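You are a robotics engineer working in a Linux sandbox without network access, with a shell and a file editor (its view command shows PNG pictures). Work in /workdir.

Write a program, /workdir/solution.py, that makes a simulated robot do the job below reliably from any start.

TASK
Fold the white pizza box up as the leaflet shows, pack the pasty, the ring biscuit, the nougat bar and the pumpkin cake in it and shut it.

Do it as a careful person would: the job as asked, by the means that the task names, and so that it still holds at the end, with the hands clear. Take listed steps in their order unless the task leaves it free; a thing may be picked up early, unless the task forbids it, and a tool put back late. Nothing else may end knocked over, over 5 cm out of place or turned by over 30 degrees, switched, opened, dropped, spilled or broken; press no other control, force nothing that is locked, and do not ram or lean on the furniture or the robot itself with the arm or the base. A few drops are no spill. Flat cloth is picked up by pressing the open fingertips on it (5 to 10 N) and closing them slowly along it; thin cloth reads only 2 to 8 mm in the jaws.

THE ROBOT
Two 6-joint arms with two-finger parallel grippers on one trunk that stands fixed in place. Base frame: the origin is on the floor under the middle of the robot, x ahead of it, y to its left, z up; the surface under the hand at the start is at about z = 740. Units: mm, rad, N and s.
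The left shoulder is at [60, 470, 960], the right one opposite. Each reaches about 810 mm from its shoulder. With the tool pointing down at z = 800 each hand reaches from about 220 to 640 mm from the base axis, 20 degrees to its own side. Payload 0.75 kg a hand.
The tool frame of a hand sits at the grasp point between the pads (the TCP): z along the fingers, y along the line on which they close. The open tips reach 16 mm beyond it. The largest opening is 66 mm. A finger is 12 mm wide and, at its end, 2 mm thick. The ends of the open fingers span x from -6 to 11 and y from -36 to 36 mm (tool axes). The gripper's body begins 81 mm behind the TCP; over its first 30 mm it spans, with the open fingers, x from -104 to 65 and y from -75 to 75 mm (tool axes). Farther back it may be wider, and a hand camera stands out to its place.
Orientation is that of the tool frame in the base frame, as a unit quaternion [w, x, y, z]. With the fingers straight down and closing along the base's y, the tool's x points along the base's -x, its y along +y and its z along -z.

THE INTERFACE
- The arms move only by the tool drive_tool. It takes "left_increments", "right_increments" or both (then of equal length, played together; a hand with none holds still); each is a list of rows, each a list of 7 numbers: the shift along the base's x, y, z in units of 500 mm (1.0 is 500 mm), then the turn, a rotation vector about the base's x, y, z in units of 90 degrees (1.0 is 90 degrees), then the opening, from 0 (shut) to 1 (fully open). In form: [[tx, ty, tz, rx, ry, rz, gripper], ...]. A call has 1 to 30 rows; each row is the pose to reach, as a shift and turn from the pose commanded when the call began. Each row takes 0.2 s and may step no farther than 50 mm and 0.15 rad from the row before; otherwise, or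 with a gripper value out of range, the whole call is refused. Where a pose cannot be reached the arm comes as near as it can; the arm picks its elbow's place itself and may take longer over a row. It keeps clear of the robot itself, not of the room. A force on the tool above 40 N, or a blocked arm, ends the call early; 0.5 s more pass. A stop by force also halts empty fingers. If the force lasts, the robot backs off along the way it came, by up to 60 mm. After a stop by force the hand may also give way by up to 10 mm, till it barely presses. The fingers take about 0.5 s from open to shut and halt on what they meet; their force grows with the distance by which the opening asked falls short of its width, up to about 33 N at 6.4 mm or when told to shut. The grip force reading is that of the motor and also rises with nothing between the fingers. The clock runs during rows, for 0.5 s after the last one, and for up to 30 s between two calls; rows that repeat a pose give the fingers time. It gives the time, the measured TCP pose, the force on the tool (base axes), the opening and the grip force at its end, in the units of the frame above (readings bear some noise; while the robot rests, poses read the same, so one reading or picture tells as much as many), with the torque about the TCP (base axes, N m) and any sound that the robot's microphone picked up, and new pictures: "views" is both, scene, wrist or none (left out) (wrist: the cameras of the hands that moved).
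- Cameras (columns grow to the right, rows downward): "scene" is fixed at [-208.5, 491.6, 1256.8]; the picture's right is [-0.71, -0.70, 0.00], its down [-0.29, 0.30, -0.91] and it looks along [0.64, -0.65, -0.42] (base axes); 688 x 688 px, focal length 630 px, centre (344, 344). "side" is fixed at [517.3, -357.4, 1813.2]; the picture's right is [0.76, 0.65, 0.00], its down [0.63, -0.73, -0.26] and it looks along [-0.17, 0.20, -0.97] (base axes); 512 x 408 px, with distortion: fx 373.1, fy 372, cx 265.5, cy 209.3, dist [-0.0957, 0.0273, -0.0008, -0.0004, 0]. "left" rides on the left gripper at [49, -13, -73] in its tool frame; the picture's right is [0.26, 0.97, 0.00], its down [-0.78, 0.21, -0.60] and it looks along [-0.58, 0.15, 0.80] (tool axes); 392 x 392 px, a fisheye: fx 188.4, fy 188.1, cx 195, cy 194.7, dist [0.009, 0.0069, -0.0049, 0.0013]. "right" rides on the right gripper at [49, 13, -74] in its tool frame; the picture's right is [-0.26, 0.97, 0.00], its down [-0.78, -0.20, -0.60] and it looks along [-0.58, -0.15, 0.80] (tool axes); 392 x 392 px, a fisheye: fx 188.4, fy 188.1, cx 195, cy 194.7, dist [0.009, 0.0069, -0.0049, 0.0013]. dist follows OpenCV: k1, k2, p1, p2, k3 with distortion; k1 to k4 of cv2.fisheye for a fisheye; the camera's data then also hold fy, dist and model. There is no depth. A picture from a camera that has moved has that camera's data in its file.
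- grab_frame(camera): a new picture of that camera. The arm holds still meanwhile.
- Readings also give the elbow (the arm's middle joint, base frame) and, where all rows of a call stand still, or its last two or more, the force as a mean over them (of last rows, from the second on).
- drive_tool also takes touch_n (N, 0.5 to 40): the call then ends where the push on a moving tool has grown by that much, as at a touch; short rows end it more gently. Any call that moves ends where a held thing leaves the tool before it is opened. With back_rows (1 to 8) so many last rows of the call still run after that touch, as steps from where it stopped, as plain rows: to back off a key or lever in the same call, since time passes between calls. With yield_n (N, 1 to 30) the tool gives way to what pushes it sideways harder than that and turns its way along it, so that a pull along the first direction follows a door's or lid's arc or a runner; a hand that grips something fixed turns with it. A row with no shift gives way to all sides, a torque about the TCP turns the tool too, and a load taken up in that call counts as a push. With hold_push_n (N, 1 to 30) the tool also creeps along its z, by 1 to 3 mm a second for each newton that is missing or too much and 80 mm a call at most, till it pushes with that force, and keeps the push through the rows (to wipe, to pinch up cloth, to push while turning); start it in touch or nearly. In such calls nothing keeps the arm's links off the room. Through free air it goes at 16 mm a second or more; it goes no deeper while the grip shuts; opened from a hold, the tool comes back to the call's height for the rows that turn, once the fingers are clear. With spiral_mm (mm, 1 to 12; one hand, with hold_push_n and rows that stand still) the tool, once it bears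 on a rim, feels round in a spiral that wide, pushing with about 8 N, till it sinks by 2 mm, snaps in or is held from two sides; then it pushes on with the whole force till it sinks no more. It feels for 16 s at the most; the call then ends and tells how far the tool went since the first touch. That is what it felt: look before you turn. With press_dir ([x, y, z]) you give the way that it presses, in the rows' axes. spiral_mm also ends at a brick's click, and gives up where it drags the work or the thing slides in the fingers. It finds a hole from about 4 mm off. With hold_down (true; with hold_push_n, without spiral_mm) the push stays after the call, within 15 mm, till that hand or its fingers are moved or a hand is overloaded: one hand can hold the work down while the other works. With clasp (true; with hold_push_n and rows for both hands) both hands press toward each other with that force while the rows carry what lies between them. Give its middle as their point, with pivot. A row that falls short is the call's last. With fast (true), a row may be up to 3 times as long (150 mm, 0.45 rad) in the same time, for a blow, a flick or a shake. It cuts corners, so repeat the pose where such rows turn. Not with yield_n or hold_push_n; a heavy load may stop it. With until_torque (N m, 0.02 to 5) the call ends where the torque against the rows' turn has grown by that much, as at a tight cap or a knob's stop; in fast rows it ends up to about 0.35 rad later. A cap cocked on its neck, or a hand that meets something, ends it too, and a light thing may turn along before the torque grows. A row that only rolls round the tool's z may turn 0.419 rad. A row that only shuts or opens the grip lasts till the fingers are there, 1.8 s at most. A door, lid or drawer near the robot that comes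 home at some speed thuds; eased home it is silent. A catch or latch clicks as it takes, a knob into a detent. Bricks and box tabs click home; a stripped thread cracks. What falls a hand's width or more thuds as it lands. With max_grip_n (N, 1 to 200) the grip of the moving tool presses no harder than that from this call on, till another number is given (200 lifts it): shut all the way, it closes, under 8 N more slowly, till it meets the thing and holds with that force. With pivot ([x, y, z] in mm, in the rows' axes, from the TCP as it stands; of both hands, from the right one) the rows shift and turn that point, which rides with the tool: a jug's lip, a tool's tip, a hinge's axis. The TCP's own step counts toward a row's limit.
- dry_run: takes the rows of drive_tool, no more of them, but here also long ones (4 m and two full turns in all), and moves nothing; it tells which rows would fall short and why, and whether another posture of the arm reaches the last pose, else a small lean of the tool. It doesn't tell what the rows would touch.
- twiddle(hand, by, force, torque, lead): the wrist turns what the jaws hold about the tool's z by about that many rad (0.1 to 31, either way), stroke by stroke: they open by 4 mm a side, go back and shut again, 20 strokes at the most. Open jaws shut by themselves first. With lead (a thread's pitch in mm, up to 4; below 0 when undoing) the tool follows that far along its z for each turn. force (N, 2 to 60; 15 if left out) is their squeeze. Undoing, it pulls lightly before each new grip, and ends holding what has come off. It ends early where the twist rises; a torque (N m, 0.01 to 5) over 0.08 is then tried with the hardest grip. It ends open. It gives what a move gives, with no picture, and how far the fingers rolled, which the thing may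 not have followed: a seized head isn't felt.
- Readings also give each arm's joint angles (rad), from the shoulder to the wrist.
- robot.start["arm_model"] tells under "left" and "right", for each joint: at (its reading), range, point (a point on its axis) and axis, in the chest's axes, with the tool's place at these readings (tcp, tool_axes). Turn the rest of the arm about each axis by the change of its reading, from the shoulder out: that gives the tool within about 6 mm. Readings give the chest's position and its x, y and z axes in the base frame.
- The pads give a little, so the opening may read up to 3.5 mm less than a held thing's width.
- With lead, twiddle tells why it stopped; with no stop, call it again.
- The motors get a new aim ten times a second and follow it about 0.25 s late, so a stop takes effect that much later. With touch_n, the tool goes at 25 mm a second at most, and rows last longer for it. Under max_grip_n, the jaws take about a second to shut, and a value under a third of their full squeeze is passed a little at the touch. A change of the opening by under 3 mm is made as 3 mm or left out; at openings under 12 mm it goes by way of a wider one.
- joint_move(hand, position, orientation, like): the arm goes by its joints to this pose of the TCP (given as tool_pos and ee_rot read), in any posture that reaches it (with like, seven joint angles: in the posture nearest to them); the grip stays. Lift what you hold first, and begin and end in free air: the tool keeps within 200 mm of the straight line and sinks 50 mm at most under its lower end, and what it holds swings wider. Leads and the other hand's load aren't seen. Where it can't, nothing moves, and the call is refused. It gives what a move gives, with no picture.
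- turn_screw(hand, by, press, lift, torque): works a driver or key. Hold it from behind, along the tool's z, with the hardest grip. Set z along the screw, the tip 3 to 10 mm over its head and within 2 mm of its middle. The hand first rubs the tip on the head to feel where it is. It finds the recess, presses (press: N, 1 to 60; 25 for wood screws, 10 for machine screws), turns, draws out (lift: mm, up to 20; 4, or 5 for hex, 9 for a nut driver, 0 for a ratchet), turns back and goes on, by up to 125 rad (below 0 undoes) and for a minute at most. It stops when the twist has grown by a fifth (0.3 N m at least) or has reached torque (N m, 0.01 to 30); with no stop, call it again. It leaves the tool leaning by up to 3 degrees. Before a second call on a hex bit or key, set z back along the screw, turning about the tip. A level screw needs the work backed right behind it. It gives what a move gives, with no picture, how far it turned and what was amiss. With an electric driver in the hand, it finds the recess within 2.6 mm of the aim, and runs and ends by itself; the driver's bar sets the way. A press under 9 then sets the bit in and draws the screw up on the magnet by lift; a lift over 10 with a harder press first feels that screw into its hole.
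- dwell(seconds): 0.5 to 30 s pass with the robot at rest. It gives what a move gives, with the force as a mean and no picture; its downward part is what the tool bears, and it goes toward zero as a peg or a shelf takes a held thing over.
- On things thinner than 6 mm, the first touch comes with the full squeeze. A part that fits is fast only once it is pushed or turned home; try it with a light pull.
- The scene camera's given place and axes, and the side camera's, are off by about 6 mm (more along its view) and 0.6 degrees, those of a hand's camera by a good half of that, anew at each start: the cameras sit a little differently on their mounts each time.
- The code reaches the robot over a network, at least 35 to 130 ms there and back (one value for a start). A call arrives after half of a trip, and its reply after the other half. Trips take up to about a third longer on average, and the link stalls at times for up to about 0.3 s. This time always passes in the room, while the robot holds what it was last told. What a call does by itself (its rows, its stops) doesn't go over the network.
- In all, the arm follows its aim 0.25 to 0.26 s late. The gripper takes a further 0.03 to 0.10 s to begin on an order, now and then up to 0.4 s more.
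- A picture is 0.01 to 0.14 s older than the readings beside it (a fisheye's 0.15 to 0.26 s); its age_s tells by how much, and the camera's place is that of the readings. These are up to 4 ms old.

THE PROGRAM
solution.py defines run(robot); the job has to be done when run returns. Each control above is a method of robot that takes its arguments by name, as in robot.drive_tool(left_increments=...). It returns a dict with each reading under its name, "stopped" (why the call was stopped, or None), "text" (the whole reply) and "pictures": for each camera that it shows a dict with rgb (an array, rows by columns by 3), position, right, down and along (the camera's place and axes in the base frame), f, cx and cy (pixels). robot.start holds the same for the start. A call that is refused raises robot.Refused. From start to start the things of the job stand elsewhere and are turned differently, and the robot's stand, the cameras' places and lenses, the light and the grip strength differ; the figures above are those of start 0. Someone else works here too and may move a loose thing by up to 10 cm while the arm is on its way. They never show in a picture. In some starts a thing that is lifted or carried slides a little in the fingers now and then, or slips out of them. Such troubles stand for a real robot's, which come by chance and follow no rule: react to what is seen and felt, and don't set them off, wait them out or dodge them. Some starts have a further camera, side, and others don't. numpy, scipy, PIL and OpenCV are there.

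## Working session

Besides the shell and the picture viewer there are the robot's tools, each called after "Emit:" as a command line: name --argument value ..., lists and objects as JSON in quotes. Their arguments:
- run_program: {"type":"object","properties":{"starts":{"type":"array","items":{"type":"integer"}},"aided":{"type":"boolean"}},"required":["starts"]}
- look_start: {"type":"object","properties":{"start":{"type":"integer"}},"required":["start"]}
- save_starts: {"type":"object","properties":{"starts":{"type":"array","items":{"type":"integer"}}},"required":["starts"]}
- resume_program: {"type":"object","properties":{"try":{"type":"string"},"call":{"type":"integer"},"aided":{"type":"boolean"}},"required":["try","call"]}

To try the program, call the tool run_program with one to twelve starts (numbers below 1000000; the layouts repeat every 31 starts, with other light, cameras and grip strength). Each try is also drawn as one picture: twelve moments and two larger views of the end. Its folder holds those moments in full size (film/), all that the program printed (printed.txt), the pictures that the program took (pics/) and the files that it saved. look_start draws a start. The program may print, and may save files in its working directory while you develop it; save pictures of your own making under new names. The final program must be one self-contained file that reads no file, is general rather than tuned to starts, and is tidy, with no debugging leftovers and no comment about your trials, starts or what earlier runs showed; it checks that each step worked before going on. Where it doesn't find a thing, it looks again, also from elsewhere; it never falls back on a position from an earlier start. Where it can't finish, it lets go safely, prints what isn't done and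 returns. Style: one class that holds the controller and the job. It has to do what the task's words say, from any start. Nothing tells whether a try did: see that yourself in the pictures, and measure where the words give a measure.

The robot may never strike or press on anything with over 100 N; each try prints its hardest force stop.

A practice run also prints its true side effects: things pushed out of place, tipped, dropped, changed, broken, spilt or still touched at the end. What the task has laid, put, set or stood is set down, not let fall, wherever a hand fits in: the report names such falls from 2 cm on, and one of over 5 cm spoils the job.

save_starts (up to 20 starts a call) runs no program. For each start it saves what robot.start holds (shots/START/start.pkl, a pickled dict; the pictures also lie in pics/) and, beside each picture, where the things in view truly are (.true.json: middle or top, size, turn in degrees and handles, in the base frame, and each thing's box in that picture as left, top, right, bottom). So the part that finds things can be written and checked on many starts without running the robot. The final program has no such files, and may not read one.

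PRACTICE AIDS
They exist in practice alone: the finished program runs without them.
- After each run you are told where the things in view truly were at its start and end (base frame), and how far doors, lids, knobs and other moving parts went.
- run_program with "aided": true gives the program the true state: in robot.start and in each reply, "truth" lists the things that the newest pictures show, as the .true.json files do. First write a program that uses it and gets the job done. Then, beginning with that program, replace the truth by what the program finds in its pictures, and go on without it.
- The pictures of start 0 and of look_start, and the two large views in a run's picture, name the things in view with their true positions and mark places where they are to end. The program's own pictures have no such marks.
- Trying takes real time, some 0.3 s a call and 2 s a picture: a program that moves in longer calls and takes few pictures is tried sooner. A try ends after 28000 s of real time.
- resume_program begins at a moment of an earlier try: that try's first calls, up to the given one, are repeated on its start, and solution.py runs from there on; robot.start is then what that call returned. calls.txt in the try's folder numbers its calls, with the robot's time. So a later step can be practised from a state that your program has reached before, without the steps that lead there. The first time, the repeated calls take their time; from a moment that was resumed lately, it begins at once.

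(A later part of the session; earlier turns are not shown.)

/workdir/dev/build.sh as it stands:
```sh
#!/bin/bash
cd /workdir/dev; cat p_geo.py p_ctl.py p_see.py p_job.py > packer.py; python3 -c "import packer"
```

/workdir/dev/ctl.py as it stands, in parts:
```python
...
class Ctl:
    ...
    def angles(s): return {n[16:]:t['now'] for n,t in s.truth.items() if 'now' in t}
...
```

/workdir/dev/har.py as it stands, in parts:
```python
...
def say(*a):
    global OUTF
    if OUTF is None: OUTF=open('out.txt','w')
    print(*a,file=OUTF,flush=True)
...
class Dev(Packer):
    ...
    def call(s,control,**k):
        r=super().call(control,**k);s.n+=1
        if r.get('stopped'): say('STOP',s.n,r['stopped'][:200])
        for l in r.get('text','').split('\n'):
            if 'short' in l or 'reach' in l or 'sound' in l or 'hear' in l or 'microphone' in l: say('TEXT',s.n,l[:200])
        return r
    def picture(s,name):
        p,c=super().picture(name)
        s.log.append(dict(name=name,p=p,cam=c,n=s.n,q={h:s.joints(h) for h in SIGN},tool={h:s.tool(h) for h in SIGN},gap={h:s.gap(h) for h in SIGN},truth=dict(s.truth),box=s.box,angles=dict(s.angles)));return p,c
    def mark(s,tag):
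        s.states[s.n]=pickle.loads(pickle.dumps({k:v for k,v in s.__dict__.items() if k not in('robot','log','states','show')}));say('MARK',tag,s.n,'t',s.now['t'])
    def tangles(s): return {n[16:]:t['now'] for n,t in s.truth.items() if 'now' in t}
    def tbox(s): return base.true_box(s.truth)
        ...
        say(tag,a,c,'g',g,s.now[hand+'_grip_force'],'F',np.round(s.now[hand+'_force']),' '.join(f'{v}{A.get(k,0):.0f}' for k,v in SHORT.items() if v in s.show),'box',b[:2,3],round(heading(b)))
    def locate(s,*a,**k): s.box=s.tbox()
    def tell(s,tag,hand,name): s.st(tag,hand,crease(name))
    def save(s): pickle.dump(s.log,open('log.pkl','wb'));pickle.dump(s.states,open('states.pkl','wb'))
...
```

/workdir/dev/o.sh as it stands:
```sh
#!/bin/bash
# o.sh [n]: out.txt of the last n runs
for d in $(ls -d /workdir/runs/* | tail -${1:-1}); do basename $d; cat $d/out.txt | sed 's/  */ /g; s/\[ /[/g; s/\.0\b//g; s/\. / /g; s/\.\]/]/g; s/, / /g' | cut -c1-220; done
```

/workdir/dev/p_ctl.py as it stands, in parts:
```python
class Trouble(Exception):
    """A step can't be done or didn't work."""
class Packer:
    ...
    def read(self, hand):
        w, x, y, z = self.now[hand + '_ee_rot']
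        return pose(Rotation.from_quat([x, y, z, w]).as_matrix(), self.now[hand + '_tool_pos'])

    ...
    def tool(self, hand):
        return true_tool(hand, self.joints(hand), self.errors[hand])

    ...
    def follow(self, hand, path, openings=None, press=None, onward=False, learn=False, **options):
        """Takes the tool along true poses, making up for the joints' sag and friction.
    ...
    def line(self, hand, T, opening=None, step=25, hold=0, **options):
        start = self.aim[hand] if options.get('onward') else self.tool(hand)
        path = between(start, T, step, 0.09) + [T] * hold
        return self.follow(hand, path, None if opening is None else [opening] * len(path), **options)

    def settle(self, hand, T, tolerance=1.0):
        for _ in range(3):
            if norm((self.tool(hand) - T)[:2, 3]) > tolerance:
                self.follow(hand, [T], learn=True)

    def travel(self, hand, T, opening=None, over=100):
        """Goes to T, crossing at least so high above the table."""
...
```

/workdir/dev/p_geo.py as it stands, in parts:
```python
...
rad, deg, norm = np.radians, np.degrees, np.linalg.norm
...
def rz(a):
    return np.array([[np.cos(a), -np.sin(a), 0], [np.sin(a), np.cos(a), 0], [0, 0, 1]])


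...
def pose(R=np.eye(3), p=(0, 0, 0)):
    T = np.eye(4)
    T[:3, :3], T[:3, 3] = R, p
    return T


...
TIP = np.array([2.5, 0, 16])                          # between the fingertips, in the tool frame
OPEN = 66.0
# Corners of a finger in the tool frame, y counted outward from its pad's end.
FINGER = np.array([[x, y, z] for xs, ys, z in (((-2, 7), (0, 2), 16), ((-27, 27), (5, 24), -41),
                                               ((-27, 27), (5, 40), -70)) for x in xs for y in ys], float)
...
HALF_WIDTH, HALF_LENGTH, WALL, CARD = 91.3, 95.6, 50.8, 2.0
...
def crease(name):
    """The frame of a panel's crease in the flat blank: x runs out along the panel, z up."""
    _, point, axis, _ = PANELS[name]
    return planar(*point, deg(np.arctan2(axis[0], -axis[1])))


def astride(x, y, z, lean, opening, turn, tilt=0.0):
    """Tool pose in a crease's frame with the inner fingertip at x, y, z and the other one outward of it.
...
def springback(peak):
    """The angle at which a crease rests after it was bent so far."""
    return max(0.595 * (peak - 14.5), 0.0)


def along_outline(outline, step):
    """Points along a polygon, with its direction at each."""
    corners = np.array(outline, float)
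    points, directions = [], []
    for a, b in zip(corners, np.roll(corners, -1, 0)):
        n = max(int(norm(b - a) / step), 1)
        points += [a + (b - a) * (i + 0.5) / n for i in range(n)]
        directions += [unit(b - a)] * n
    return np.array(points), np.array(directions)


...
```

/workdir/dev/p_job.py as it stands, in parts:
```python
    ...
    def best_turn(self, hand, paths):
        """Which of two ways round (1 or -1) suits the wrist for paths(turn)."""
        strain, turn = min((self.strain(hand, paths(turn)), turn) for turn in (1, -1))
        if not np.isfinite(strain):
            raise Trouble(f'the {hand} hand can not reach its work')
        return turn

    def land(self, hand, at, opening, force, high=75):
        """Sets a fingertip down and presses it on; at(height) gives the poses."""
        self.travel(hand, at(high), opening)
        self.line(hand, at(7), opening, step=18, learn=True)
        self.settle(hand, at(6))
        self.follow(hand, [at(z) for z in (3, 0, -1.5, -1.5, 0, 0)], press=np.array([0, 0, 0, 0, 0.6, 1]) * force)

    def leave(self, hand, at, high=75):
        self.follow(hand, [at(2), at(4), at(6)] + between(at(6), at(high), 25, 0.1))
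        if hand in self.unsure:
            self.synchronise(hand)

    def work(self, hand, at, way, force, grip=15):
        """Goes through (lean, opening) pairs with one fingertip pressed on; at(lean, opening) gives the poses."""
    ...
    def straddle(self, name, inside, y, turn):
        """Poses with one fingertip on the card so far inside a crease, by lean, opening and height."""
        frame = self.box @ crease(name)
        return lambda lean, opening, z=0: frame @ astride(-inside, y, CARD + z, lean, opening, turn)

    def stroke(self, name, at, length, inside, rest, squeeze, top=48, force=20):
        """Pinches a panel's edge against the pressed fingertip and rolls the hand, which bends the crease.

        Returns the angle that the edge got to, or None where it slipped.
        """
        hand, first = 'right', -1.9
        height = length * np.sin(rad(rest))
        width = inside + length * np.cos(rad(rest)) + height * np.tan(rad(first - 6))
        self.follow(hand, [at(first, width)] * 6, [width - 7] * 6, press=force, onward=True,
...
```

```bash
cd /workdir; bash dev/o.sh
```

```text
059_start1
down 6.9 rest 0 [-8.6 -2 2.7] [57.2 -3.8 0.4] g 65.9 0.5 F [4 6 11] A0 B-0 box [393 -222] -4
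close 62 [-8.3 -1.6 2.5] [55 -3.5 0.2] g 63.4 7.9 F [6 10 15] A0 B-0 box [393 -222] -4
roll 12 63.2 [-8.6 -2.3 2.8] [52.8 -4.2 15.6] g 62.7 7.8 F [6 6 17] A9 B9 box [393 -222] -4
roll 48 60 [-9.7 -3.1 3 ] [29.4 -4.8 46.1] g 58.2 2.5 F [2 -2 22] A45 B14 box [392 -222] -4
down 9.3 rest 17 [-9.5 0.8 2.7] [56.1 0.6 0.4] g 65.6 0 F [7 7 14] A17 B-1 box [392 -223] -4
close 59.8 [-9.1 1 2.7] [51.6 1 0.5] g 60.8 1.9 F [6 7 16] A17 B-1 box [392 -223] -4
roll 46 54.7 [-10.1 0.6 3.7] [26.1 0.8 41.3] g 52.2 2.5 F [3 0 25] A63 B13 box [392 -223] -4
down 13 rest 27 [-11.6 -1.3 2.8] [52.4 -1.2 0.7] g 64 0.2 F [6 8 14] A26 B-1 box [389 -234] -4
close 58.5 [-11.5 -0.1 2.6] [42.3 0.2 0.4] g 53.8 2.9 F [3 4 18] A33 B2 box [389 -236] -4
roll 46 48.4 [-12.6 -0.4 3.1] [16 -0.3 32.5] g 41 0 F [2 -3 23] A87 B10 box [389 -236] -4
down 13 rest 27 [-13 -0.2 2.5] [52.6 -0.2 0.2] g 65.6 0 F [4 3 12] A44 B1 box [389 -235] -4
close 58.5 [-12.6 0.2 2.6] [39.9 0.5 0.6] g 52.5 0.1 F [5 5 15] A43 B1 box [389 -236] -4
roll 46 47.9 [-13.6 -0.1 3.1] [14 -0 31.2] g 39.4 0.1 F [4 -2 21] A90 B8 box [389 -236] -4
down 13 rest 27 [-12.5 0.1 2.6] [52.4 0.5 0.5] g 65 0 F [6 9 15] A47 B1 box [388 -236] -4
close 58.5 [-12.4 0.3 2.4] [39 0.6 0.4] g 51.5 0.1 F [4 4 19] A47 B1 box [388 -236] -4
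roll 46 47.6 [-13.8 0 3.2] [14.4 0.1 32.1] g 40.3 0 F [2 -0 22] A90 B8 box [388 -236] -4
down 13 rest 27 [-12 0.7 2.6] [53.3 0.8 0.5] g 65.3 0.1 F [6 7 15] A48 B1 box [388 -237] -4
close 58.5 [-12 0.8 2.7] [39.4 0.9 0.7] g 51.5 0.1 F [5 4 18] A48 B1 box [388 -237] -4
roll 46 47.6 [-13.1 -0.5 3.3] [15.5 -0.4 32.7] g 41 0 F [4 1 21] A90 B8 box [387 -237] -4
down 13 rest 27 [-13.8 0.5 2.4] [51.1 0.7 0.1] g 65 0 F [7 9 14] A49 B1 box [386 -238] -4
close 58.5 [-13.6 0.3 2.5] [37.8 0.6 0.4] g 51.5 0.9 F [3 3 18] A49 B1 box [386 -238] -4
roll 46 47.6 [-14.9 0.1 3 ] [12.9 0.3 31.3] g 39.7 0 F [4 -0 21] A92 B8 box [386 -238] -4
down 13 rest 27 [-14.6 1.3 2.7] [51 1.5 0.4] g 65.6 0.4 F [8 9 13] A50 B1 box [385 -239] -4
close 58.5 [-14.1 1.3 2.5] [37.4 1.5 0.2] g 51.5 0.1 F [3 4 17] A50 B1 box [385 -239] -4
roll 46 47.6 [-15.4 1.2 3.2] [13.3 1.1 32.4] g 41 0 F [2 -3 23] A92 B8 box [385 -239] -4
down 13 rest 27 [-13.9 0.5 2.5] [51.9 0.2 0.2] g 65.9 0.3 F [4 4 12] A51 B1 box [385 -239] -4
close 58.5 [-13.9 0.2 2.5] [37.9 0.4 0.3] g 51.8 0.2 F [-0 -1 17] A50 B1 box [384 -239] -4
roll 46 47.7 [-15 -0.3 3.1] [12.9 -0.3 31.4] g 39.7 0.1 F [3 -1 21] A93 B8 box [384 -239] -4
down 13 rest 27 [-12.4 -2.5 2.6] [53.2 -3.4 0.4] g 65.6 0 F [1 2 10] A51 B1 box [384 -239] -3
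close 58.5 [-11.8 -2.5 2.4] [39.6 -3.2 0.4] g 51.5 0.2 F [2 4 17] A51 B1 box [384 -239] -3
roll 46 47.6 [-13.4 -2.4 3.3] [14.1 -2.8 31 ] g 39 0.1 F [5 3 19] A92 B7 box [384 -239] -3
down 13 rest 27 [-11 -1.1 2.8] [53.6 -1.1 0.9] g 64.6 0.1 F [8 9 14] A52 B1 box [382 -240] -4
close 58.5 [-10.8 -1.1 2.7] [41.4 -1 1 ] g 52.2 0 F [6 8 17] A52 B1 box [382 -240] -4
roll 46 47.8 [-12.7 -1.9 3 ] [15.3 -1.9 31.6] g 40 0 F [6 4 20] A90 B7 box [381 -240] -4
down 13 rest 27 [-12.7 -0.5 2.7] [52.3 -0.5 0.5] g 65 0.1 F [7 9 14] A52 B1 box [380 -242] -4
close 58.5 [-12.9 -0.3 2.5] [38.6 -0.1 0.5] g 51.5 0 F [4 7 16] A52 B1 box [380 -241] -4
roll 46 47.6 [-14.1 -0.5 3.1] [13.5 -0.4 31.3] g 39.4 0.1 F [6 3 18] A92 B7 box [380 -241] -4
Traceback (most recent call last):
 File "/workdir/dev/har.py" line 43 in run
 try: f(robot)
 ~^^^^^^^
 File "solution.py" line 6 in run
 c.locate();at,a=c.pry(name,55.1,give=12);c.mark('raised')
 ~~~~~^^^^^^^^^^^^^^^^^^^
 File "/workdir/dev/packer.py" line 818 in pry
 raise Trouble(f'the {name} does not come up')
packer.Trouble: the wall top does not come up
```

```bash
cd /workdir; python3 - <<'E'
s=open('dev/p_job.py').read()
s=s[:s.index("    def stroke(")]+'''    def stroke(self, name, at, length, inside, squeeze):
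        """Pinches a low panel's edge against the pressed fingertip and rolls the hand, which bends the crease."""
        hand, first, rest = 'right', -1.9, rad(self.angles[name])
        flat = rest < rad(4)
        height, out = length * np.sin(rest), length * np.cos(rest)
        width = inside + out + height * np.tan(rad(first - 6))
        self.follow(hand, [at(first, width)] * 6, [width - 7] * 6, press=PRESS, onward=True,
                    max_grip_n=10 if flat else squeeze)
        self.tell(f'close {width:.1f}', hand, name)
        gap = np.clip(self.gap(hand), width - 4, OPEN)
        inside = max(inside + gap + 0.7 - width, 2)
        ahead = 0 if flat else np.arctan2(height, inside + out) - rad(first)

        def span(lean):
            a = ahead + rad(lean)
            return (inside * np.cos(a) + np.sqrt(length**2 - (inside * np.sin(a)) ** 2)) * np.cos(ahead)

        parts = [(np.linspace(first, 48, 17)[1:], squeeze)]
        if flat:
            parts = [(first + np.cumsum([0.4, 0.4, 0.5, 0.5, 0.7, 0.9, 1.1, 1.3, 1.5, 1.5, 1.5, 1.7, 2]), 10),
                     (np.arange(14, 49, 2.0), squeeze)]
        for leans, grip in parts:
            widths = gap + span(leans) - span(first)
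            self.follow(hand, [at(*step) for step in zip(leans, widths)], [widths[-1] - 6] * len(leans), press=PRESS,
                        onward=True, max_grip_n=grip)
            self.tell(f'roll {leans[-1]:.0f} {widths[-1]:.1f}', hand, name)
            if self.gap(hand) < widths[-1] - 4.5:
                break
        self.work(hand, at, [(leans[-1], self.gap(hand)), (max(leans[-1] - 14, 0), min(self.gap(hand) + 9, OPEN)),
                             (-1, OPEN)], PRESS)

    def sweep(self, name, at, length, inside, peak, hold):
        """Closes the outer finger under a half-raised panel and leans over with it, up to an angle."""
        hand, way = 'right', [(-1, OPEN)]
        for angle in np.linspace(self.angles[name], peak, 8):
            lean = np.clip(angle - 65, -1, 50)
            way.append((lean, min(pushing_gap(length, inside, angle, lean), OPEN)))
        self.work(hand, at, way, PRESS, grip=10)
        if hold:
            self.call('dwell', seconds=hold)
        self.tell(f'swept {way[-1][1]:.1f}', hand, name)
        lean, gap = way[-1]
        self.work(hand, at, [way[-1], (max(lean - 8, -1), min(gap + 18, OPEN)), (-1, OPEN)], PRESS)

    def fold(self, name, length, peak, hold=0, y=0):
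        """Bends a panel up from the table and on to a peak angle, from which it springs back."""
        hand, squeeze, before = 'right', 4, -90
        turn = self.best_turn(hand, lambda turn: [self.straddle(name, 12, y, turn)(lean, 50) for lean in (-2, 25, 52)])
        for count in range(10):
            self.locate(hand)
            rest = self.angles[name]
            if rest > springback(peak) - 3:
                return
            squeeze, before = squeeze + (rest < before + 3), rest
            inside = min(62 - length * np.cos(rad(rest)), 45)
            at = self.straddle(name, inside, y, turn)
            self.land(hand, lambda z: at(-1.9, OPEN, z), OPEN, PRESS, 45 if count else 75)
            self.tell(f'down {inside:.1f} rest {rest:.0f}', hand, name)
            if rest < 34:
                self.stroke(name, at, length, inside, squeeze)
            else:
                self.sweep(name, at, length, inside, min(peak, 115 + inside), hold if peak < 115 + inside else 0)
            self.leave(hand, lambda z: at(-1, OPEN, z), 45 if rest < 34 else 75)
        raise Trouble(f'the {name} does not come up')
'''
open('dev/p_job.py','w').write(s)
s=open('dev/p_geo.py').read()
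s=s.replace('''def along_outline(''','''def pushing_gap(length, inside, angle, lean):
    """The opening at which the outer finger holds a panel at an angle, the inner one being so far inside its crease."""
    x, z = rz(-rad(lean))[:2, :2] @ [inside + length * np.cos(rad(angle)), length * np.sin(rad(angle))]
    return max(x - z * np.tan(rad(6)), (inside * np.sin(rad(angle)) + CARD / 2) / np.sin(rad(angle - lean)))


def along_outline(''')
s=s.replace("OPEN = 66.0\n","OPEN = 66.0\nPRESS = 20.0                                          # N with which a fingertip holds the card down\n")
open('dev/p_geo.py','w').write(s)
s=open('dev/har.py').read()
s=s.replace("s.box=s.tbox()\n","s.box=s.tbox();s.angles.update(s.tangles())\n")
open('dev/har.py','w').write(s)
E
bash dev/build.sh; cat > solution.py <<'E'
import sys; sys.path.insert(0,'/workdir/dev')
from har import *
@main
def run(robot):
    c=Dev(robot,('056_start1',135));h='right';c.show=('F','A','B','Lf','Ls')
    c.locate();c.fold('wall top',55.1,155,5);c.mark('F1');say(c.angles['wall top'])
    c.fold('front wall',51.7,88,3);c.mark('F2');c.tell('end',h,'front wall')
E
```

```text
(no output)
```

Emit:
resume_program --try "056_start1" --call 135 --aided true

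```text
start 1: the program ran to its end; ended at 425 s after 59 calls; force stops 0; side effects: none; picture: runs/060_start1/film.png
truly, at the start (base frame, mm): white pizza box middle [369.0, -197.0, 741.0], turned 172.0 degrees; pasty middle [497.0, 80.0, 754.0], turned -160.0 degrees; white pizza box inside top [369.0, -199.0, 742.0], turned 172.0 degrees; ring biscuit middle [487.0, 157.0, 753.0], turned -164.0 degrees; nougat bar middle [452.0, 218.0, 753.0], turned -167.0 degrees; pumpkin cake middle [446.0, 276.0, 754.0], turned -162.0 degrees; white pizza box front wall middle [385.0, -77.0, 741.0], turned to -0.0 degrees (shut 90.0, open 0.0); white pizza box wall top middle [389.0, -49.0, 741.0], turned to -0.0 degrees (shut 90.0, open 0.0); white pizza box right front ear middle [270.0, -61.0, 741.0], turned to -0.0 degrees (shut 90.0, open 0.0); white pizza box inner wall middle [393.0, -22.0, 741.0], turned to 0.0 degrees (shut 90.0, open 0.0); baking sheet middle [470.0, 175.0, 744.0], turned -164.0 degrees; white pizza box right side middle [253.0, -181.0, 741.0], turned to 0.0 degrees (shut 90.0, open 0.0); white pizza box left front ear middle [501.0, -92.0, 741.0], turned to -0.0 degrees (shut 90.0, open 0.0); white pizza box left side middle [484.0, -213.0, 741.0], turned to 0.0 degrees (shut 90.0, open 0.0); white pizza box back wall middle [352.0, -317.0, 741.0], turned to -0.0 degrees (shut 90.0, open 0.0); white pizza box right back ear middle [237.0, -301.0, 741.0], turned to 0.0 degrees (shut 90.0, open 0.0)
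truly, at the end (base frame, mm): white pizza box middle [384.0, -230.0, 741.0], turned 176.0 degrees; pasty middle [497.0, 80.0, 754.0], turned -160.0 degrees; white pizza box inside top [384.0, -232.0, 743.0], turned 176.0 degrees; ring biscuit middle [487.0, 157.0, 753.0], turned -164.0 degrees; nougat bar middle [452.0, 218.0, 753.0], turned -167.0 degrees; pumpkin cake middle [446.0, 276.0, 754.0], turned -162.0 degrees; white pizza box inner wall middle [391.0, -116.0, 806.0], turned to -1.1 degrees (shut 90.0, open 0.0); white pizza box wall top middle [392.0, -103.0, 782.0], turned to 70.8 degrees (shut 90.0, open 0.0); white pizza box front wall middle [391.0, -118.0, 760.0], turned to 48.5 degrees (shut 90.0, open 0.0); white pizza box left front ear middle [458.0, -141.0, 772.0], turned to 87.1 degrees (shut 90.0, open 0.0); white pizza box right front ear middle [322.0, -132.0, 772.0], turned to 87.0 degrees (shut 90.0, open 0.0); white pizza box left side middle [480.0, -236.0, 766.0], turned to 78.0 degrees (shut 90.0, open 0.0); white pizza box right side middle [287.0, -224.0, 766.0], turned to 78.0 degrees (shut 90.0, open 0.0); white pizza box left back ear middle [447.0, -332.0, 771.0], turned to 79.6 degrees (shut 90.0, open 0.0); white pizza box right back ear middle [307.0, -326.0, 771.0], turned to 74.8 degrees (shut 90.0, open 0.0); white pizza box back wall middle [376.0, -351.0, 741.0], turned to -0.0 degrees (shut 90.0, open 0.0)
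truly, parts that move: white pizza box front wall turns from 90 (shut) to 0 (open) degrees: -0 at the start, -0.1 to 97.7 on the way, 48.5 at the end; white pizza box wall top turns from 90 (shut) to 0 (open) degrees: -0 at the start, -0 to 151.1 on the way, 70.8 at the end; white pizza box right front ear turns from 90 (shut) to 0 (open) degrees: -0 at the start, -0 to 128.4 on the way, 87 at the end; white pizza box inner wall turns from 90 (shut) to 0 (open) degrees: 0 at the start, -1.1 to 14 on the way, -1.1 at the end; white pizza box right side turns from 90 (shut) to 0 (open) degrees: 0 at the start, 0 to 78 on the way, 78 at the end; white pizza box left front ear turns from 90 (shut) to 0 (open) degrees: -0 at the start, -0 to 128.4 on the way, 87.1 at the end; white pizza box left side turns from 90 (shut) to 0 (open) degrees: 0 at the start, 0 to 78 on the way, 78 at the end; white pizza box back wall turns from 90 (shut) to 0 (open) degrees: -0 at the start, -0.1 to -0 on the way, -0 at the end
```

```bash
cd /workdir; bash dev/o.sh
```

```text
060_start1
down 6.9 rest 0 [-6.4 -2.8 2.8] [59.1 -4.5 0.5] g 65.6 0 F [8 10 13] Ls69 Lf87 F-0 A0 B-0 box [393 -222] -4
close 62 [-6.6 -2.4 2.5] [55.1 -3.8 0.3] g 61.8 7.8 F [7 10 14] Ls69 Lf87 F-0 A0 B-0 box [393 -222] -4
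roll 12 61.6 [-7.3 -2.1 2.8] [52.5 -3.7 15.5] g 61.1 8.3 F [6 6 16] Ls69 Lf87 F-0 A9 B9 box [393 -222] -4
roll 48 59.1 [-7.1 -3.5 3.2] [31 -4.9 45.5] g 57 2.7 F [2 1 23] Ls69 Lf87 F-0 A44 B14 box [392 -223] -4
down 9.3 rest 17 [-9.5 -0.9 2.8] [56.3 -1.2 0.4] g 65.9 0 F [-0 -0 9] Ls69 Lf87 F-0 A17 B-1 box [392 -223] -4
close 59.8 [-8.5 -0.5 2.8] [51.6 -0.4 0.5] g 60.2 3.6 F [6 8 15] Ls69 Lf87 F-0 A17 B-1 box [391 -225] -4
roll 48 54.1 [-9.7 -0.9 3.7] [25 -0.7 41.8] g 51.5 1.8 F [3 -1 22] Ls69 Lf87 F-0 A65 B13 box [391 -225] -4
down 13.8 rest 29 [-15 -0.4 2.6] [50.9 -0.4 0.2] g 65.9 0 F [5 4 13] Ls69 Lf87 F-0 A29 B1 box [390 -228] -4
close 58.3 [-15 -0.4 2.6] [38.3 -0.2 0.3] g 53.4 2.6 F [4 4 17] Ls69 Lf87 F-0 A37 B3 box [390 -227] -4
roll 48 47.6 [-16.4 -0.7 3.1] [11 -0.5 33 ] g 40.6 0.1 F [6 1 19] Ls69 Lf87 F-0 A92 B10 box [390 -227] -4
down 23 rest 45 [-22 0.7 2.6] [43.2 0.8 0.5] g 65.3 0 F [7 9 15] Ls69 Lf87 F-0 A45 B1 box [389 -228] -4
swept 16.4 [-24.2 -0.4 3.1] [-14.5 -0.4 14.6] g 15 0 F [4 1 22] Ls69 Lf87 F-0 A134 B9 box [388 -227] -4
down 41.8 rest 68 [-40.8 0.1 2.6] [24.8 0.3 0.6] g 65.6 0.1 F [6 8 15] Ls69 Lf87 F-0 A68 B1 box [388 -228] -4
swept 19.3 [-41.5 0.3 3.1] [-30.9 0.2 15.9] g 16.6 0 F [3 2 24] Ls69 Lf92 F0 A151 B7 box [386 -228] -4
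MARK F1 176 t 386.4
87.1
down 10.3 rest 0 [-11 -0 2.5] [54.6 0.1 0.2] g 65.6 0.1 F [4 3 12] Ls69 Lf87 F0 A87 B2 box [386 -228] -4
close 62 [-9.8 -0.9 2.9] [52.5 -0.6 0.9] g 62.4 8.5 F [7 8 16] Ls69 Lf87 F0 A93 B2 box [385 -229] -4
roll 12 62.1 [-10.1 -0.8 3 ] [49.9 -0.7 16 ] g 61.4 8.2 F [5 6 15] Ls69 Lf87 F18 A93 B2 box [385 -229] -4
roll 48 57.9 [-10.9 -0.7 3.9] [26.2 -0.9 45 ] g 55.4 1.9 F [5 5 21] Ls69 Lf98 F61 A91 B0 box [385 -229] -4
down 14.5 rest 23 [-15.1 -0.1 2.7] [49.5 -0.2 0.3] g 64.6 0.8 F [5 5 13] Ls70 Lf87 F23 A88 B2 box [384 -229] -4
close 59.2 [-14.8 0.3 2.8] [43.8 0.7 0.9] g 58.6 2.8 F [4 8 15] Ls70 Lf87 F26 A88 B2 box [384 -229] -4
roll 48 49.1 [-13.8 2.5 3.7] [12 1.9 32.1] g 38.4 0.1 F [7 7 26] Ls77 Lf128 F98 A60 B-1 box [384 -229] -4
MARK F2 194 t 424.9
end [-13.3 -2.1 47.2] [52.3 -2.1 46.1] g 65.6 0 F [0 1 -1] Ls78 Lf87 F48 A71 B-1 box [384 -230] -4
```

```bash
cd /workdir
python3 - <<'E'
s=open('dev/p_job.py').read()
s=s.replace("def stroke(self, name, at, length, inside, squeeze):","def stroke(self, name, at, length, inside, squeeze, peak):")
s=s.replace("[width - 7] * 6, press=PRESS, onward=True,","[width - (7 if flat else 3)] * 6, press=PRESS, onward=True,")
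s=s.replace("gap = np.clip(self.gap(hand), width - 4, OPEN)","gap = max(self.gap(hand), width - (4 if flat else 1))")
s=s.replace("""        parts = [(np.linspace(first, 48, 17)[1:], squeeze)]
""","""        top = min(48, deg(np.arctan2(length * np.sin(rad(peak)), inside + length * np.cos(rad(peak))) - ahead) - 6)
        parts = [(np.linspace(first, top, 17)[1:], squeeze)]
""")
s=s.replace("[widths[-1] - 6] * len(leans), press=PRESS,\n                        onward=True, max_grip_n=grip)","[widths[-1] - (6 if flat else 4)] * len(leans),\n                        press=PRESS, onward=True, max_grip_n=grip)")
s=s.replace("self.stroke(name, at, length, inside, squeeze)","self.stroke(name, at, length, inside, squeeze, peak)")
s+='''
    def nudge(self, name):
        """Pushes a side wall upright again."""
        hand = 'right'
        self.locate(hand)
        turn = self.best_turn(hand, lambda turn: [self.straddle(name, 32, 0, turn)(lean, 50) for lean in (-2, 30)])
        at = self.straddle(name, 32, 0, turn)
        self.land(hand, lambda z: at(-1, OPEN, z), OPEN, PRESS)
        self.sweep(name, at, WALL, 32, 97, 2)
        self.leave(hand, lambda z: at(-1, OPEN, z))
'''
open('dev/p_job.py','w').write(s)
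E
bash dev/build.sh; cat > solution.py <<'E'
import sys; sys.path.insert(0,'/workdir/dev')
from har import *
@main
def run(robot):
    c=Dev(robot,('060_start1',176));h='right';c.show=('F','A','B','Lf','Rf','Ls','Rs')
    c.nudge('left side');c.nudge('right side');c.mark('nudged')
    c.fold('front wall',51.7,86,3);c.mark('F2');c.tell('end',h,'front wall')
E
```

```text
(no output)
```

Emit:
resume_program --try "060_start1" --call 176 --aided true

```text
start 1: the program ran to its end; ended at 488 s after 45 calls; force stops 0; side effects: none; picture: runs/061_start1/film.png
truly, at the start (base frame, mm): white pizza box middle [369.0, -197.0, 741.0], turned 172.0 degrees; pasty middle [497.0, 80.0, 754.0], turned -160.0 degrees; white pizza box inside top [369.0, -199.0, 742.0], turned 172.0 degrees; ring biscuit middle [487.0, 157.0, 753.0], turned -164.0 degrees; nougat bar middle [452.0, 218.0, 753.0], turned -167.0 degrees; pumpkin cake middle [446.0, 276.0, 754.0], turned -162.0 degrees; white pizza box front wall middle [385.0, -77.0, 741.0], turned to -0.0 degrees (shut 90.0, open 0.0); white pizza box wall top middle [389.0, -49.0, 741.0], turned to -0.0 degrees (shut 90.0, open 0.0); white pizza box right front ear middle [270.0, -61.0, 741.0], turned to -0.0 degrees (shut 90.0, open 0.0); white pizza box inner wall middle [393.0, -22.0, 741.0], turned to 0.0 degrees (shut 90.0, open 0.0); baking sheet middle [470.0, 175.0, 744.0], turned -164.0 degrees; white pizza box right side middle [253.0, -181.0, 741.0], turned to 0.0 degrees (shut 90.0, open 0.0); white pizza box left front ear middle [501.0, -92.0, 741.0], turned to -0.0 degrees (shut 90.0, open 0.0); white pizza box left side middle [484.0, -213.0, 741.0], turned to 0.0 degrees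 (shut 90.0, open 0.0); white pizza box back wall middle [352.0, -317.0, 741.0], turned to -0.0 degrees (shut 90.0, open 0.0); white pizza box right back ear middle [237.0, -301.0, 741.0], turned to 0.0 degrees (shut 90.0, open 0.0)
truly, at the end (base frame, mm): white pizza box middle [378.0, -238.0, 741.0], turned 177.0 degrees; pasty middle [497.0, 80.0, 754.0], turned -160.0 degrees; white pizza box inside top [378.0, -240.0, 743.0], turned 177.0 degrees; ring biscuit middle [487.0, 157.0, 753.0], turned -164.0 degrees; nougat bar middle [452.0, 218.0, 753.0], turned -167.0 degrees; pumpkin cake middle [446.0, 276.0, 754.0], turned -162.0 degrees; white pizza box inner wall middle [384.0, -125.0, 805.0], turned to 0.5 degrees (shut 90.0, open 0.0); white pizza box wall top middle [384.0, -110.0, 781.0], turned to 73.5 degrees (shut 90.0, open 0.0); white pizza box front wall middle [384.0, -126.0, 760.0], turned to 47.6 degrees (shut 90.0, open 0.0); white pizza box left front ear middle [448.0, -148.0, 770.0], turned to 87.1 degrees (shut 90.0, open 0.0); white pizza box right front ear middle [317.0, -141.0, 770.0], turned to 87.0 degrees (shut 90.0, open 0.0); white pizza box left side middle [472.0, -243.0, 766.0], turned to 83.0 degrees (shut 90.0, open 0.0); white pizza box right side middle [283.0, -233.0, 766.0], turned to 81.9 degrees (shut 90.0, open 0.0); white pizza box left back ear middle [440.0, -339.0, 769.0], turned to 79.5 degrees (shut 90.0, open 0.0); white pizza box right back ear middle [304.0, -335.0, 770.0], turned to 74.7 degrees (shut 90.0, open 0.0); white pizza box back wall middle [372.0, -359.0, 741.0], turned to -0.0 degrees (shut 90.0, open 0.0)
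truly, parts that move: white pizza box front wall turns from 90 (shut) to 0 (open) degrees: -0 at the start, -0.1 to 87.6 on the way, 47.6 at the end; white pizza box wall top turns from 90 (shut) to 0 (open) degrees: -0 at the start, -0 to 151.1 on the way, 73.5 at the end; white pizza box right front ear turns from 90 (shut) to 0 (open) degrees: -0 at the start, -0 to 104.2 on the way, 87 at the end; white pizza box inner wall turns from 90 (shut) to 0 (open) degrees: 0 at the start, -1.1 to 14 on the way, 0.5 at the end; white pizza box right side turns from 90 (shut) to 0 (open) degrees: 0 at the start, 0 to 91.7 on the way, 81.9 at the end; white pizza box left front ear turns from 90 (shut) to 0 (open) degrees: -0 at the start, -0 to 101.6 on the way, 87.1 at the end; white pizza box left side turns from 90 (shut) to 0 (open) degrees: 0 at the start, 0 to 91.7 on the way, 83 at the end; white pizza box back wall turns from 90 (shut) to 0 (open) degrees: -0 at the start, -0.1 to -0 on the way, -0 at the end
```

```bash
cd /workdir; bash dev/o.sh
```

```text
061_start1
swept 45.5 [-29.8 0.4 3.4] [10.6 0.3 28.3] g 47.4 3.7 F [8 3 15] Ls92 Rs72 Lf87 Rf87 F0 A87 B2 box [382 -229] -4
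swept 45.5 [-30.9 -1.4 3.1] [10 -1.2 28.9] g 48.3 7.5 F [-8 -4 25] Ls83 Rs92 Lf87 Rf87 F0 A87 B2 box [381 -229] -4
MARK nudged 194 t 428.2
down 10.3 rest 0 [-10.6 -0 2.6] [54.7 -0.1 0.3] g 65.3 0 F [7 8 13] Ls83 Rs82 Lf87 Rf87 F0 A87 B2 box [381 -231] -4
close 62 [-10.6 -0.8 2.6] [51.8 -1.9 0.4] g 62.4 7.7 F [6 8 15] Ls83 Rs82 Lf87 Rf87 F0 A93 B2 box [381 -231] -3
roll 12 62.1 [-10.7 -0.9 2.9] [49.5 -1.8 15.3] g 61.4 8.2 F [6 6 18] Ls83 Rs82 Lf87 Rf87 F17 A93 B2 box [381 -231] -3
roll 48 57.9 [-11.3 -0.8 3.5] [26 -1.7 44.8] g 55.7 2 F [2 0 23] Ls83 Rs82 Lf87 Rf90 F61 A95 B1 box [381 -231] -3
down 14.9 rest 24 [-12 0.3 2.7] [51.7 0.1 0.7] g 63.7 0 F [4 5 15] Ls83 Rs82 Lf87 Rf87 F19 A88 B1 box [380 -233] -3
close 59 [-11.1 1.1 2.7] [46.8 1.1 1.1] g 57.9 6.5 F [6 9 15] Ls83 Rs82 Lf87 Rf87 F20 A88 B1 box [380 -235] -3
roll 44 49.6 [-12.1 0.8 3.7] [22.5 0.7 36.6] g 47.7 2.3 F [4 4 21] Ls83 Rs82 Lf94 Rf97 F78 A82 B1 box [379 -235] -3
down 20.4 rest 36 [-18.8 0.8 2.7] [46.5 1.2 0.6] g 65.3 0.1 F [5 6 13] Ls83 Rs82 Lf87 Rf87 F36 A82 B1 box [379 -236] -3
swept 36.7 [-18.9 0.9 2.9] [13.7 1 15.3] g 34.9 0 F [6 4 18] Ls83 Rs82 Lf102 Rf104 F88 A74 B0 box [378 -238] -3
MARK F2 221 t 487.7
end [-17.6 -1.3 75.8] [48 -1.3 74.6] g 65.6 0.1 F [1 0 -2] Ls83 Rs82 Lf87 Rf87 F48 A74 B0 box [378 -238] -3
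```

```bash
cd /workdir; cat > solution.py <<'E'
import sys; sys.path.insert(0,'/workdir/dev')
from har import *
@main
def run(robot):
    c=Dev(robot,('061_start1',221));h='right';l='left';c.show=('F','A','B','Lf','Rf','Ls','Rs');name='front wall';KF=crease(name)
    c.locate();K=c.box@KF;turn=1 if (K@astride(0,0,0,0,0,1))[0,0]<0 else -1
    R=lambda r,g,z=0,a=30:K@astride(-a,-45,2+z,r,g,turn)
    L=lambda x,z,g:K@astride(x,50,z,-30,g,-turn,15)
    c.land(h,lambda z:R(-1,66,z,np.interp(z,[8,45],[30,20])),66,PRESS,high=100);c.tell('down',h,name)
    way=[(-1,66)]+[(r,min(66,pushing_gap(51.7,30,a,r))) for a,r in((60,0),(70,8),(80,22),(88,35),(89,45))]
    c.work(h,R,way,PRESS,10);c.tell('held',h,name);c.mark('held')
    c.travel(l,L(-20,115,50),50,over=130);c.line(l,L(-34,78,50),learn=True);c.settle(l,L(-34,75,50));c.tell('over',l,name);c.mark('over')
    beyond=np.zeros(3)
    for x,z,g in((-34,62,50),(-35,54,50),(-35,48,50),(-34,42,48),(-32,37,46),(-29,33,42),(-26,30,38),(-23,28,34),(-20,26,31)):
        T=L(x,z,g);c.line(l,pose(p=beyond)@T,g,step=5,hold=1,press=5,onward=True)
        beyond=np.clip(beyond+0.6*(T-c.tool(l))[:3,3],-22,22);c.tell(f'{x} {z}',l,name)
    c.tell('R',h,name);c.picture('right');c.picture('scene');c.mark('pushed')
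E
```

```text
(no output)
```

Emit:
resume_program --try "061_start1" --call 221 --aided true

```text
start 1: the program ran to its end; ended at 522 s after 21 calls; force stops 0; side effects: bake box is still touched; bake box front is still touched; bake box inner is still touched; picture: runs/062_start1/film.png
truly, at the start (base frame, mm): white pizza box middle [369.0, -197.0, 741.0], turned 172.0 degrees; pasty middle [497.0, 80.0, 754.0], turned -160.0 degrees; white pizza box inside top [369.0, -199.0, 742.0], turned 172.0 degrees; ring biscuit middle [487.0, 157.0, 753.0], turned -164.0 degrees; nougat bar middle [452.0, 218.0, 753.0], turned -167.0 degrees; pumpkin cake middle [446.0, 276.0, 754.0], turned -162.0 degrees; white pizza box front wall middle [385.0, -77.0, 741.0], turned to -0.0 degrees (shut 90.0, open 0.0); white pizza box wall top middle [389.0, -49.0, 741.0], turned to -0.0 degrees (shut 90.0, open 0.0); white pizza box right front ear middle [270.0, -61.0, 741.0], turned to -0.0 degrees (shut 90.0, open 0.0); white pizza box inner wall middle [393.0, -22.0, 741.0], turned to 0.0 degrees (shut 90.0, open 0.0); baking sheet middle [470.0, 175.0, 744.0], turned -164.0 degrees; white pizza box right side middle [253.0, -181.0, 741.0], turned to 0.0 degrees (shut 90.0, open 0.0); white pizza box left front ear middle [501.0, -92.0, 741.0], turned to -0.0 degrees (shut 90.0, open 0.0); white pizza box left side middle [484.0, -213.0, 741.0], turned to 0.0 degrees (shut 90.0, open 0.0); white pizza box back wall middle [352.0, -317.0, 741.0], turned to -0.0 degrees (shut 90.0, open 0.0); white pizza box right back ear middle [237.0, -301.0, 741.0], turned to 0.0 degrees (shut 90.0, open 0.0)
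truly, at the end (base frame, mm): white pizza box middle [376.0, -240.0, 741.0], turned 177.0 degrees; pasty middle [497.0, 80.0, 754.0], turned -160.0 degrees; white pizza box inside top [376.0, -241.0, 742.0], turned 177.0 degrees; ring biscuit middle [487.0, 157.0, 753.0], turned -164.0 degrees; nougat bar middle [452.0, 218.0, 753.0], turned -167.0 degrees; pumpkin cake middle [446.0, 276.0, 754.0], turned -162.0 degrees; white pizza box left front ear middle [442.0, -157.0, 766.0], turned to 102.2 degrees (shut 90.0, open 0.0); white pizza box right front ear middle [318.0, -151.0, 766.0], turned to 102.5 degrees (shut 90.0, open 0.0); white pizza box inner wall middle [379.0, -175.0, 785.0], turned to 15.9 degrees (shut 90.0, open 0.0); white pizza box wall top middle [380.0, -148.0, 792.0], turned to 88.6 degrees (shut 90.0, open 0.0); white pizza box front wall middle [381.0, -145.0, 767.0], turned to 90.4 degrees (shut 90.0, open 0.0); white pizza box left side middle [466.0, -245.0, 767.0], turned to 91.5 degrees (shut 90.0, open 0.0); white pizza box right side middle [285.0, -235.0, 767.0], turned to 91.6 degrees (shut 90.0, open 0.0); white pizza box left back ear middle [434.0, -341.0, 766.0], turned to 79.5 degrees (shut 90.0, open 0.0); white pizza box right back ear middle [307.0, -337.0, 766.0], turned to 74.7 degrees (shut 90.0, open 0.0); white pizza box back wall middle [370.0, -361.0, 741.0], turned to 0.0 degrees (shut 90.0, open 0.0)
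truly, parts that move: white pizza box front wall turns from 90 (shut) to 0 (open) degrees: -0 at the start, -0 to 90.9 on the way, 90.4 at the end; white pizza box wall top turns from 90 (shut) to 0 (open) degrees: -0 at the start, -0 to 95.3 on the way, 88.6 at the end; white pizza box right front ear turns from 90 (shut) to 0 (open) degrees: -0 at the start, -0 to 107.1 on the way, 102.5 at the end; white pizza box inner wall turns from 90 (shut) to 0 (open) degrees: 0 at the start, 0 to 15.9 on the way, 15.9 at the end; white pizza box right side turns from 90 (shut) to 0 (open) degrees: 0 at the start, 0 to 91.7 on the way, 91.6 at the end; white pizza box left front ear turns from 90 (shut) to 0 (open) degrees: -0 at the start, -0 to 104.3 on the way, 102.2 at the end; white pizza box left side turns from 90 (shut) to 0 (open) degrees: 0 at the start, 0 to 91.7 on the way, 91.5 at the end; white pizza box back wall turns from 90 (shut) to 0 (open) degrees: -0 at the start, -0.1 to -0 on the way, 0 at the end
```

```bash
cd /workdir; bash dev/o.sh
```

```text
062_start1
down [-27.4 -45.2 3 ] [37.2 -44.8 2 ] g 64.6 0.1 F [9 7 14] Ls83 Rs82 Lf87 Rf87 F48 A74 B0 box [377 -239] -3
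held [-28.9 -45.2 3.5] [10.1 -45.4 41.8] g 54.7 0 F [2 0 24] Ls84 Rs83 Lf102 Rf104 F90 A70 B0 box [376 -240] -3
MARK held 225 t 497
over [-31.9 49.3 74.5] [11.3 43 50.4] g 49.9 0 F [-2 5 0] Ls84 Rs83 Lf102 Rf105 F90 A70 B0 box [376 -240] -3
MARK over 231 t 509.5
-34 62 [-31 49.4 57.4] [13 42.9 33.3] g 50.6 1 F [-0 -1 5] Ls86 Rs86 Lf104 Rf107 F90 A79 B2 box [376 -240] -3
-35 54 [-32.6 48.8 52 ] [11 42.4 28 ] g 50.2 0 F [-4 10 5] Ls89 Rs90 Lf104 Rf107 F91 A88 B3 box [376 -240] -3
-35 48 [-33.8 48.2 50.7] [9.8 41.8 26.6] g 50.2 0.8 F [-4 10 7] Ls90 Rs90 Lf104 Rf107 F91 A88 B5 box [376 -240] -3
-34 42 [-34.1 47.7 48.1] [7 41.6 24.7] g 47.7 1.2 F [-2 2 8] Ls91 Rs91 Lf104 Rf107 F91 A89 B9 box [376 -240] -3
-32 37 [-34.7 47.4 47.1] [4.6 41.5 23.8] g 46.1 3.4 F [-0 -4 14] Ls91 Rs92 Lf104 Rf106 F91 A89 B11 box [376 -240] -3
-29 33 [-34.4 47.4 46.8] [2.9 41.7 23.8] g 44.2 5.4 F [3 -11 14] Ls91 Rs92 Lf104 Rf106 F91 A89 B13 box [376 -240] -3
-26 30 [-32.1 47.6 46.9] [0.8 42.1 26 ] g 39.4 6.5 F [2 -12 11] Ls91 Rs92 Lf103 Rf104 F91 A89 B14 box [376 -240] -3
-23 28 [-27.8 46.9 47.3] [1.3 42 28.2] g 35.2 6.9 F [2 -13 14] Ls92 Rs92 Lf103 Rf104 F91 A88 B16 box [376 -240] -3
-20 26 [-23.6 47.8 48.4] [4.6 42.8 29.7] g 34.2 7.9 F [4 -15 13] Ls92 Rs92 Lf102 Rf103 F90 A88 B16 box [376 -240] -3
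R [-28.8 -44.8 3.4] [9.7 -45.8 41.9] g 54.4 0.2 F [1 1 26] Ls92 Rs92 Lf102 Rf103 F90 A88 B16 box [376 -240] -3
MARK pushed 242 t 522
```

```bash
cd /workdir
cat dev/lay.py; python3 dev/lay.py | tail -40; ls dev/*.png
```

```text
import sys,json,glob; sys.path.insert(0,'/workdir/dev')
from base import *
def truth(i):
    T={}
    for f in glob.glob(f'/workdir/shots/{i}/pics/*.true.json'):
        d=json.load(open(f));d=d if isinstance(d,list) else d.get('things',d)
        for t in d: T[t['name']]=t
    return T
if __name__=='__main__':
    W=np.full((4*400,8*300,3),255,np.uint8);names=set()
    for i in range(31):
        T=truth(i);names|=set(T);im=np.full((400,300,3),255,np.uint8);P=lambda p:np.int32(np.c_[(np.array(p)[:,0]-50)/3,(500-np.array(p)[:,1])/3])
        B=true_box(T)
        for n in NAMES: cv2.polylines(im,[P(app(B,np.c_[PANELS[n][3],np.zeros(len(PANELS[n][3]))]))],True,(0,0,0))
        for n,t in T.items():
            if 'pizza' in n: continue
            a,b=t['size'][:2];Q=np.array([[a,b,0],[-a,b,0],[-a,-b,0],[a,-b,0]])/2
            cv2.polylines(im,[P(app(pose(rz(rad(t['yaw'])),t['centre']),Q))],True,(0,0,255) if 'leaf' in n else (255,0,0))
        cv2.circle(im,tuple(map(int,P([[60,470]])[0])),int(700/3),(0,180,0));cv2.circle(im,tuple(map(int,P([[60,-470]])[0])),200,(0,180,180));cv2.line(im,(38,0),(38,400),(150,150,150))
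        cv2.putText(im,str(i),(200,20),0,.7,(0,0,0),2);cv2.rectangle(im,(0,0),(299,399),(0,0,0));W[i//8*400:i//8*400+400,i%8*300:i%8*300+300]=im
    cv2.imwrite('dev/m1.png',cv2.resize(W,None,fx=.8,fy=.8,interpolation=cv2.INTER_AREA));print([n for n in names if 'pizza' not in n])
['pumpkin cake', 'nougat bar', 'baking sheet', 'ring biscuit', 'pasty', 'box leaflet']
dev/l1.png
dev/m1.png
dev/m2.png
dev/m3.png
```

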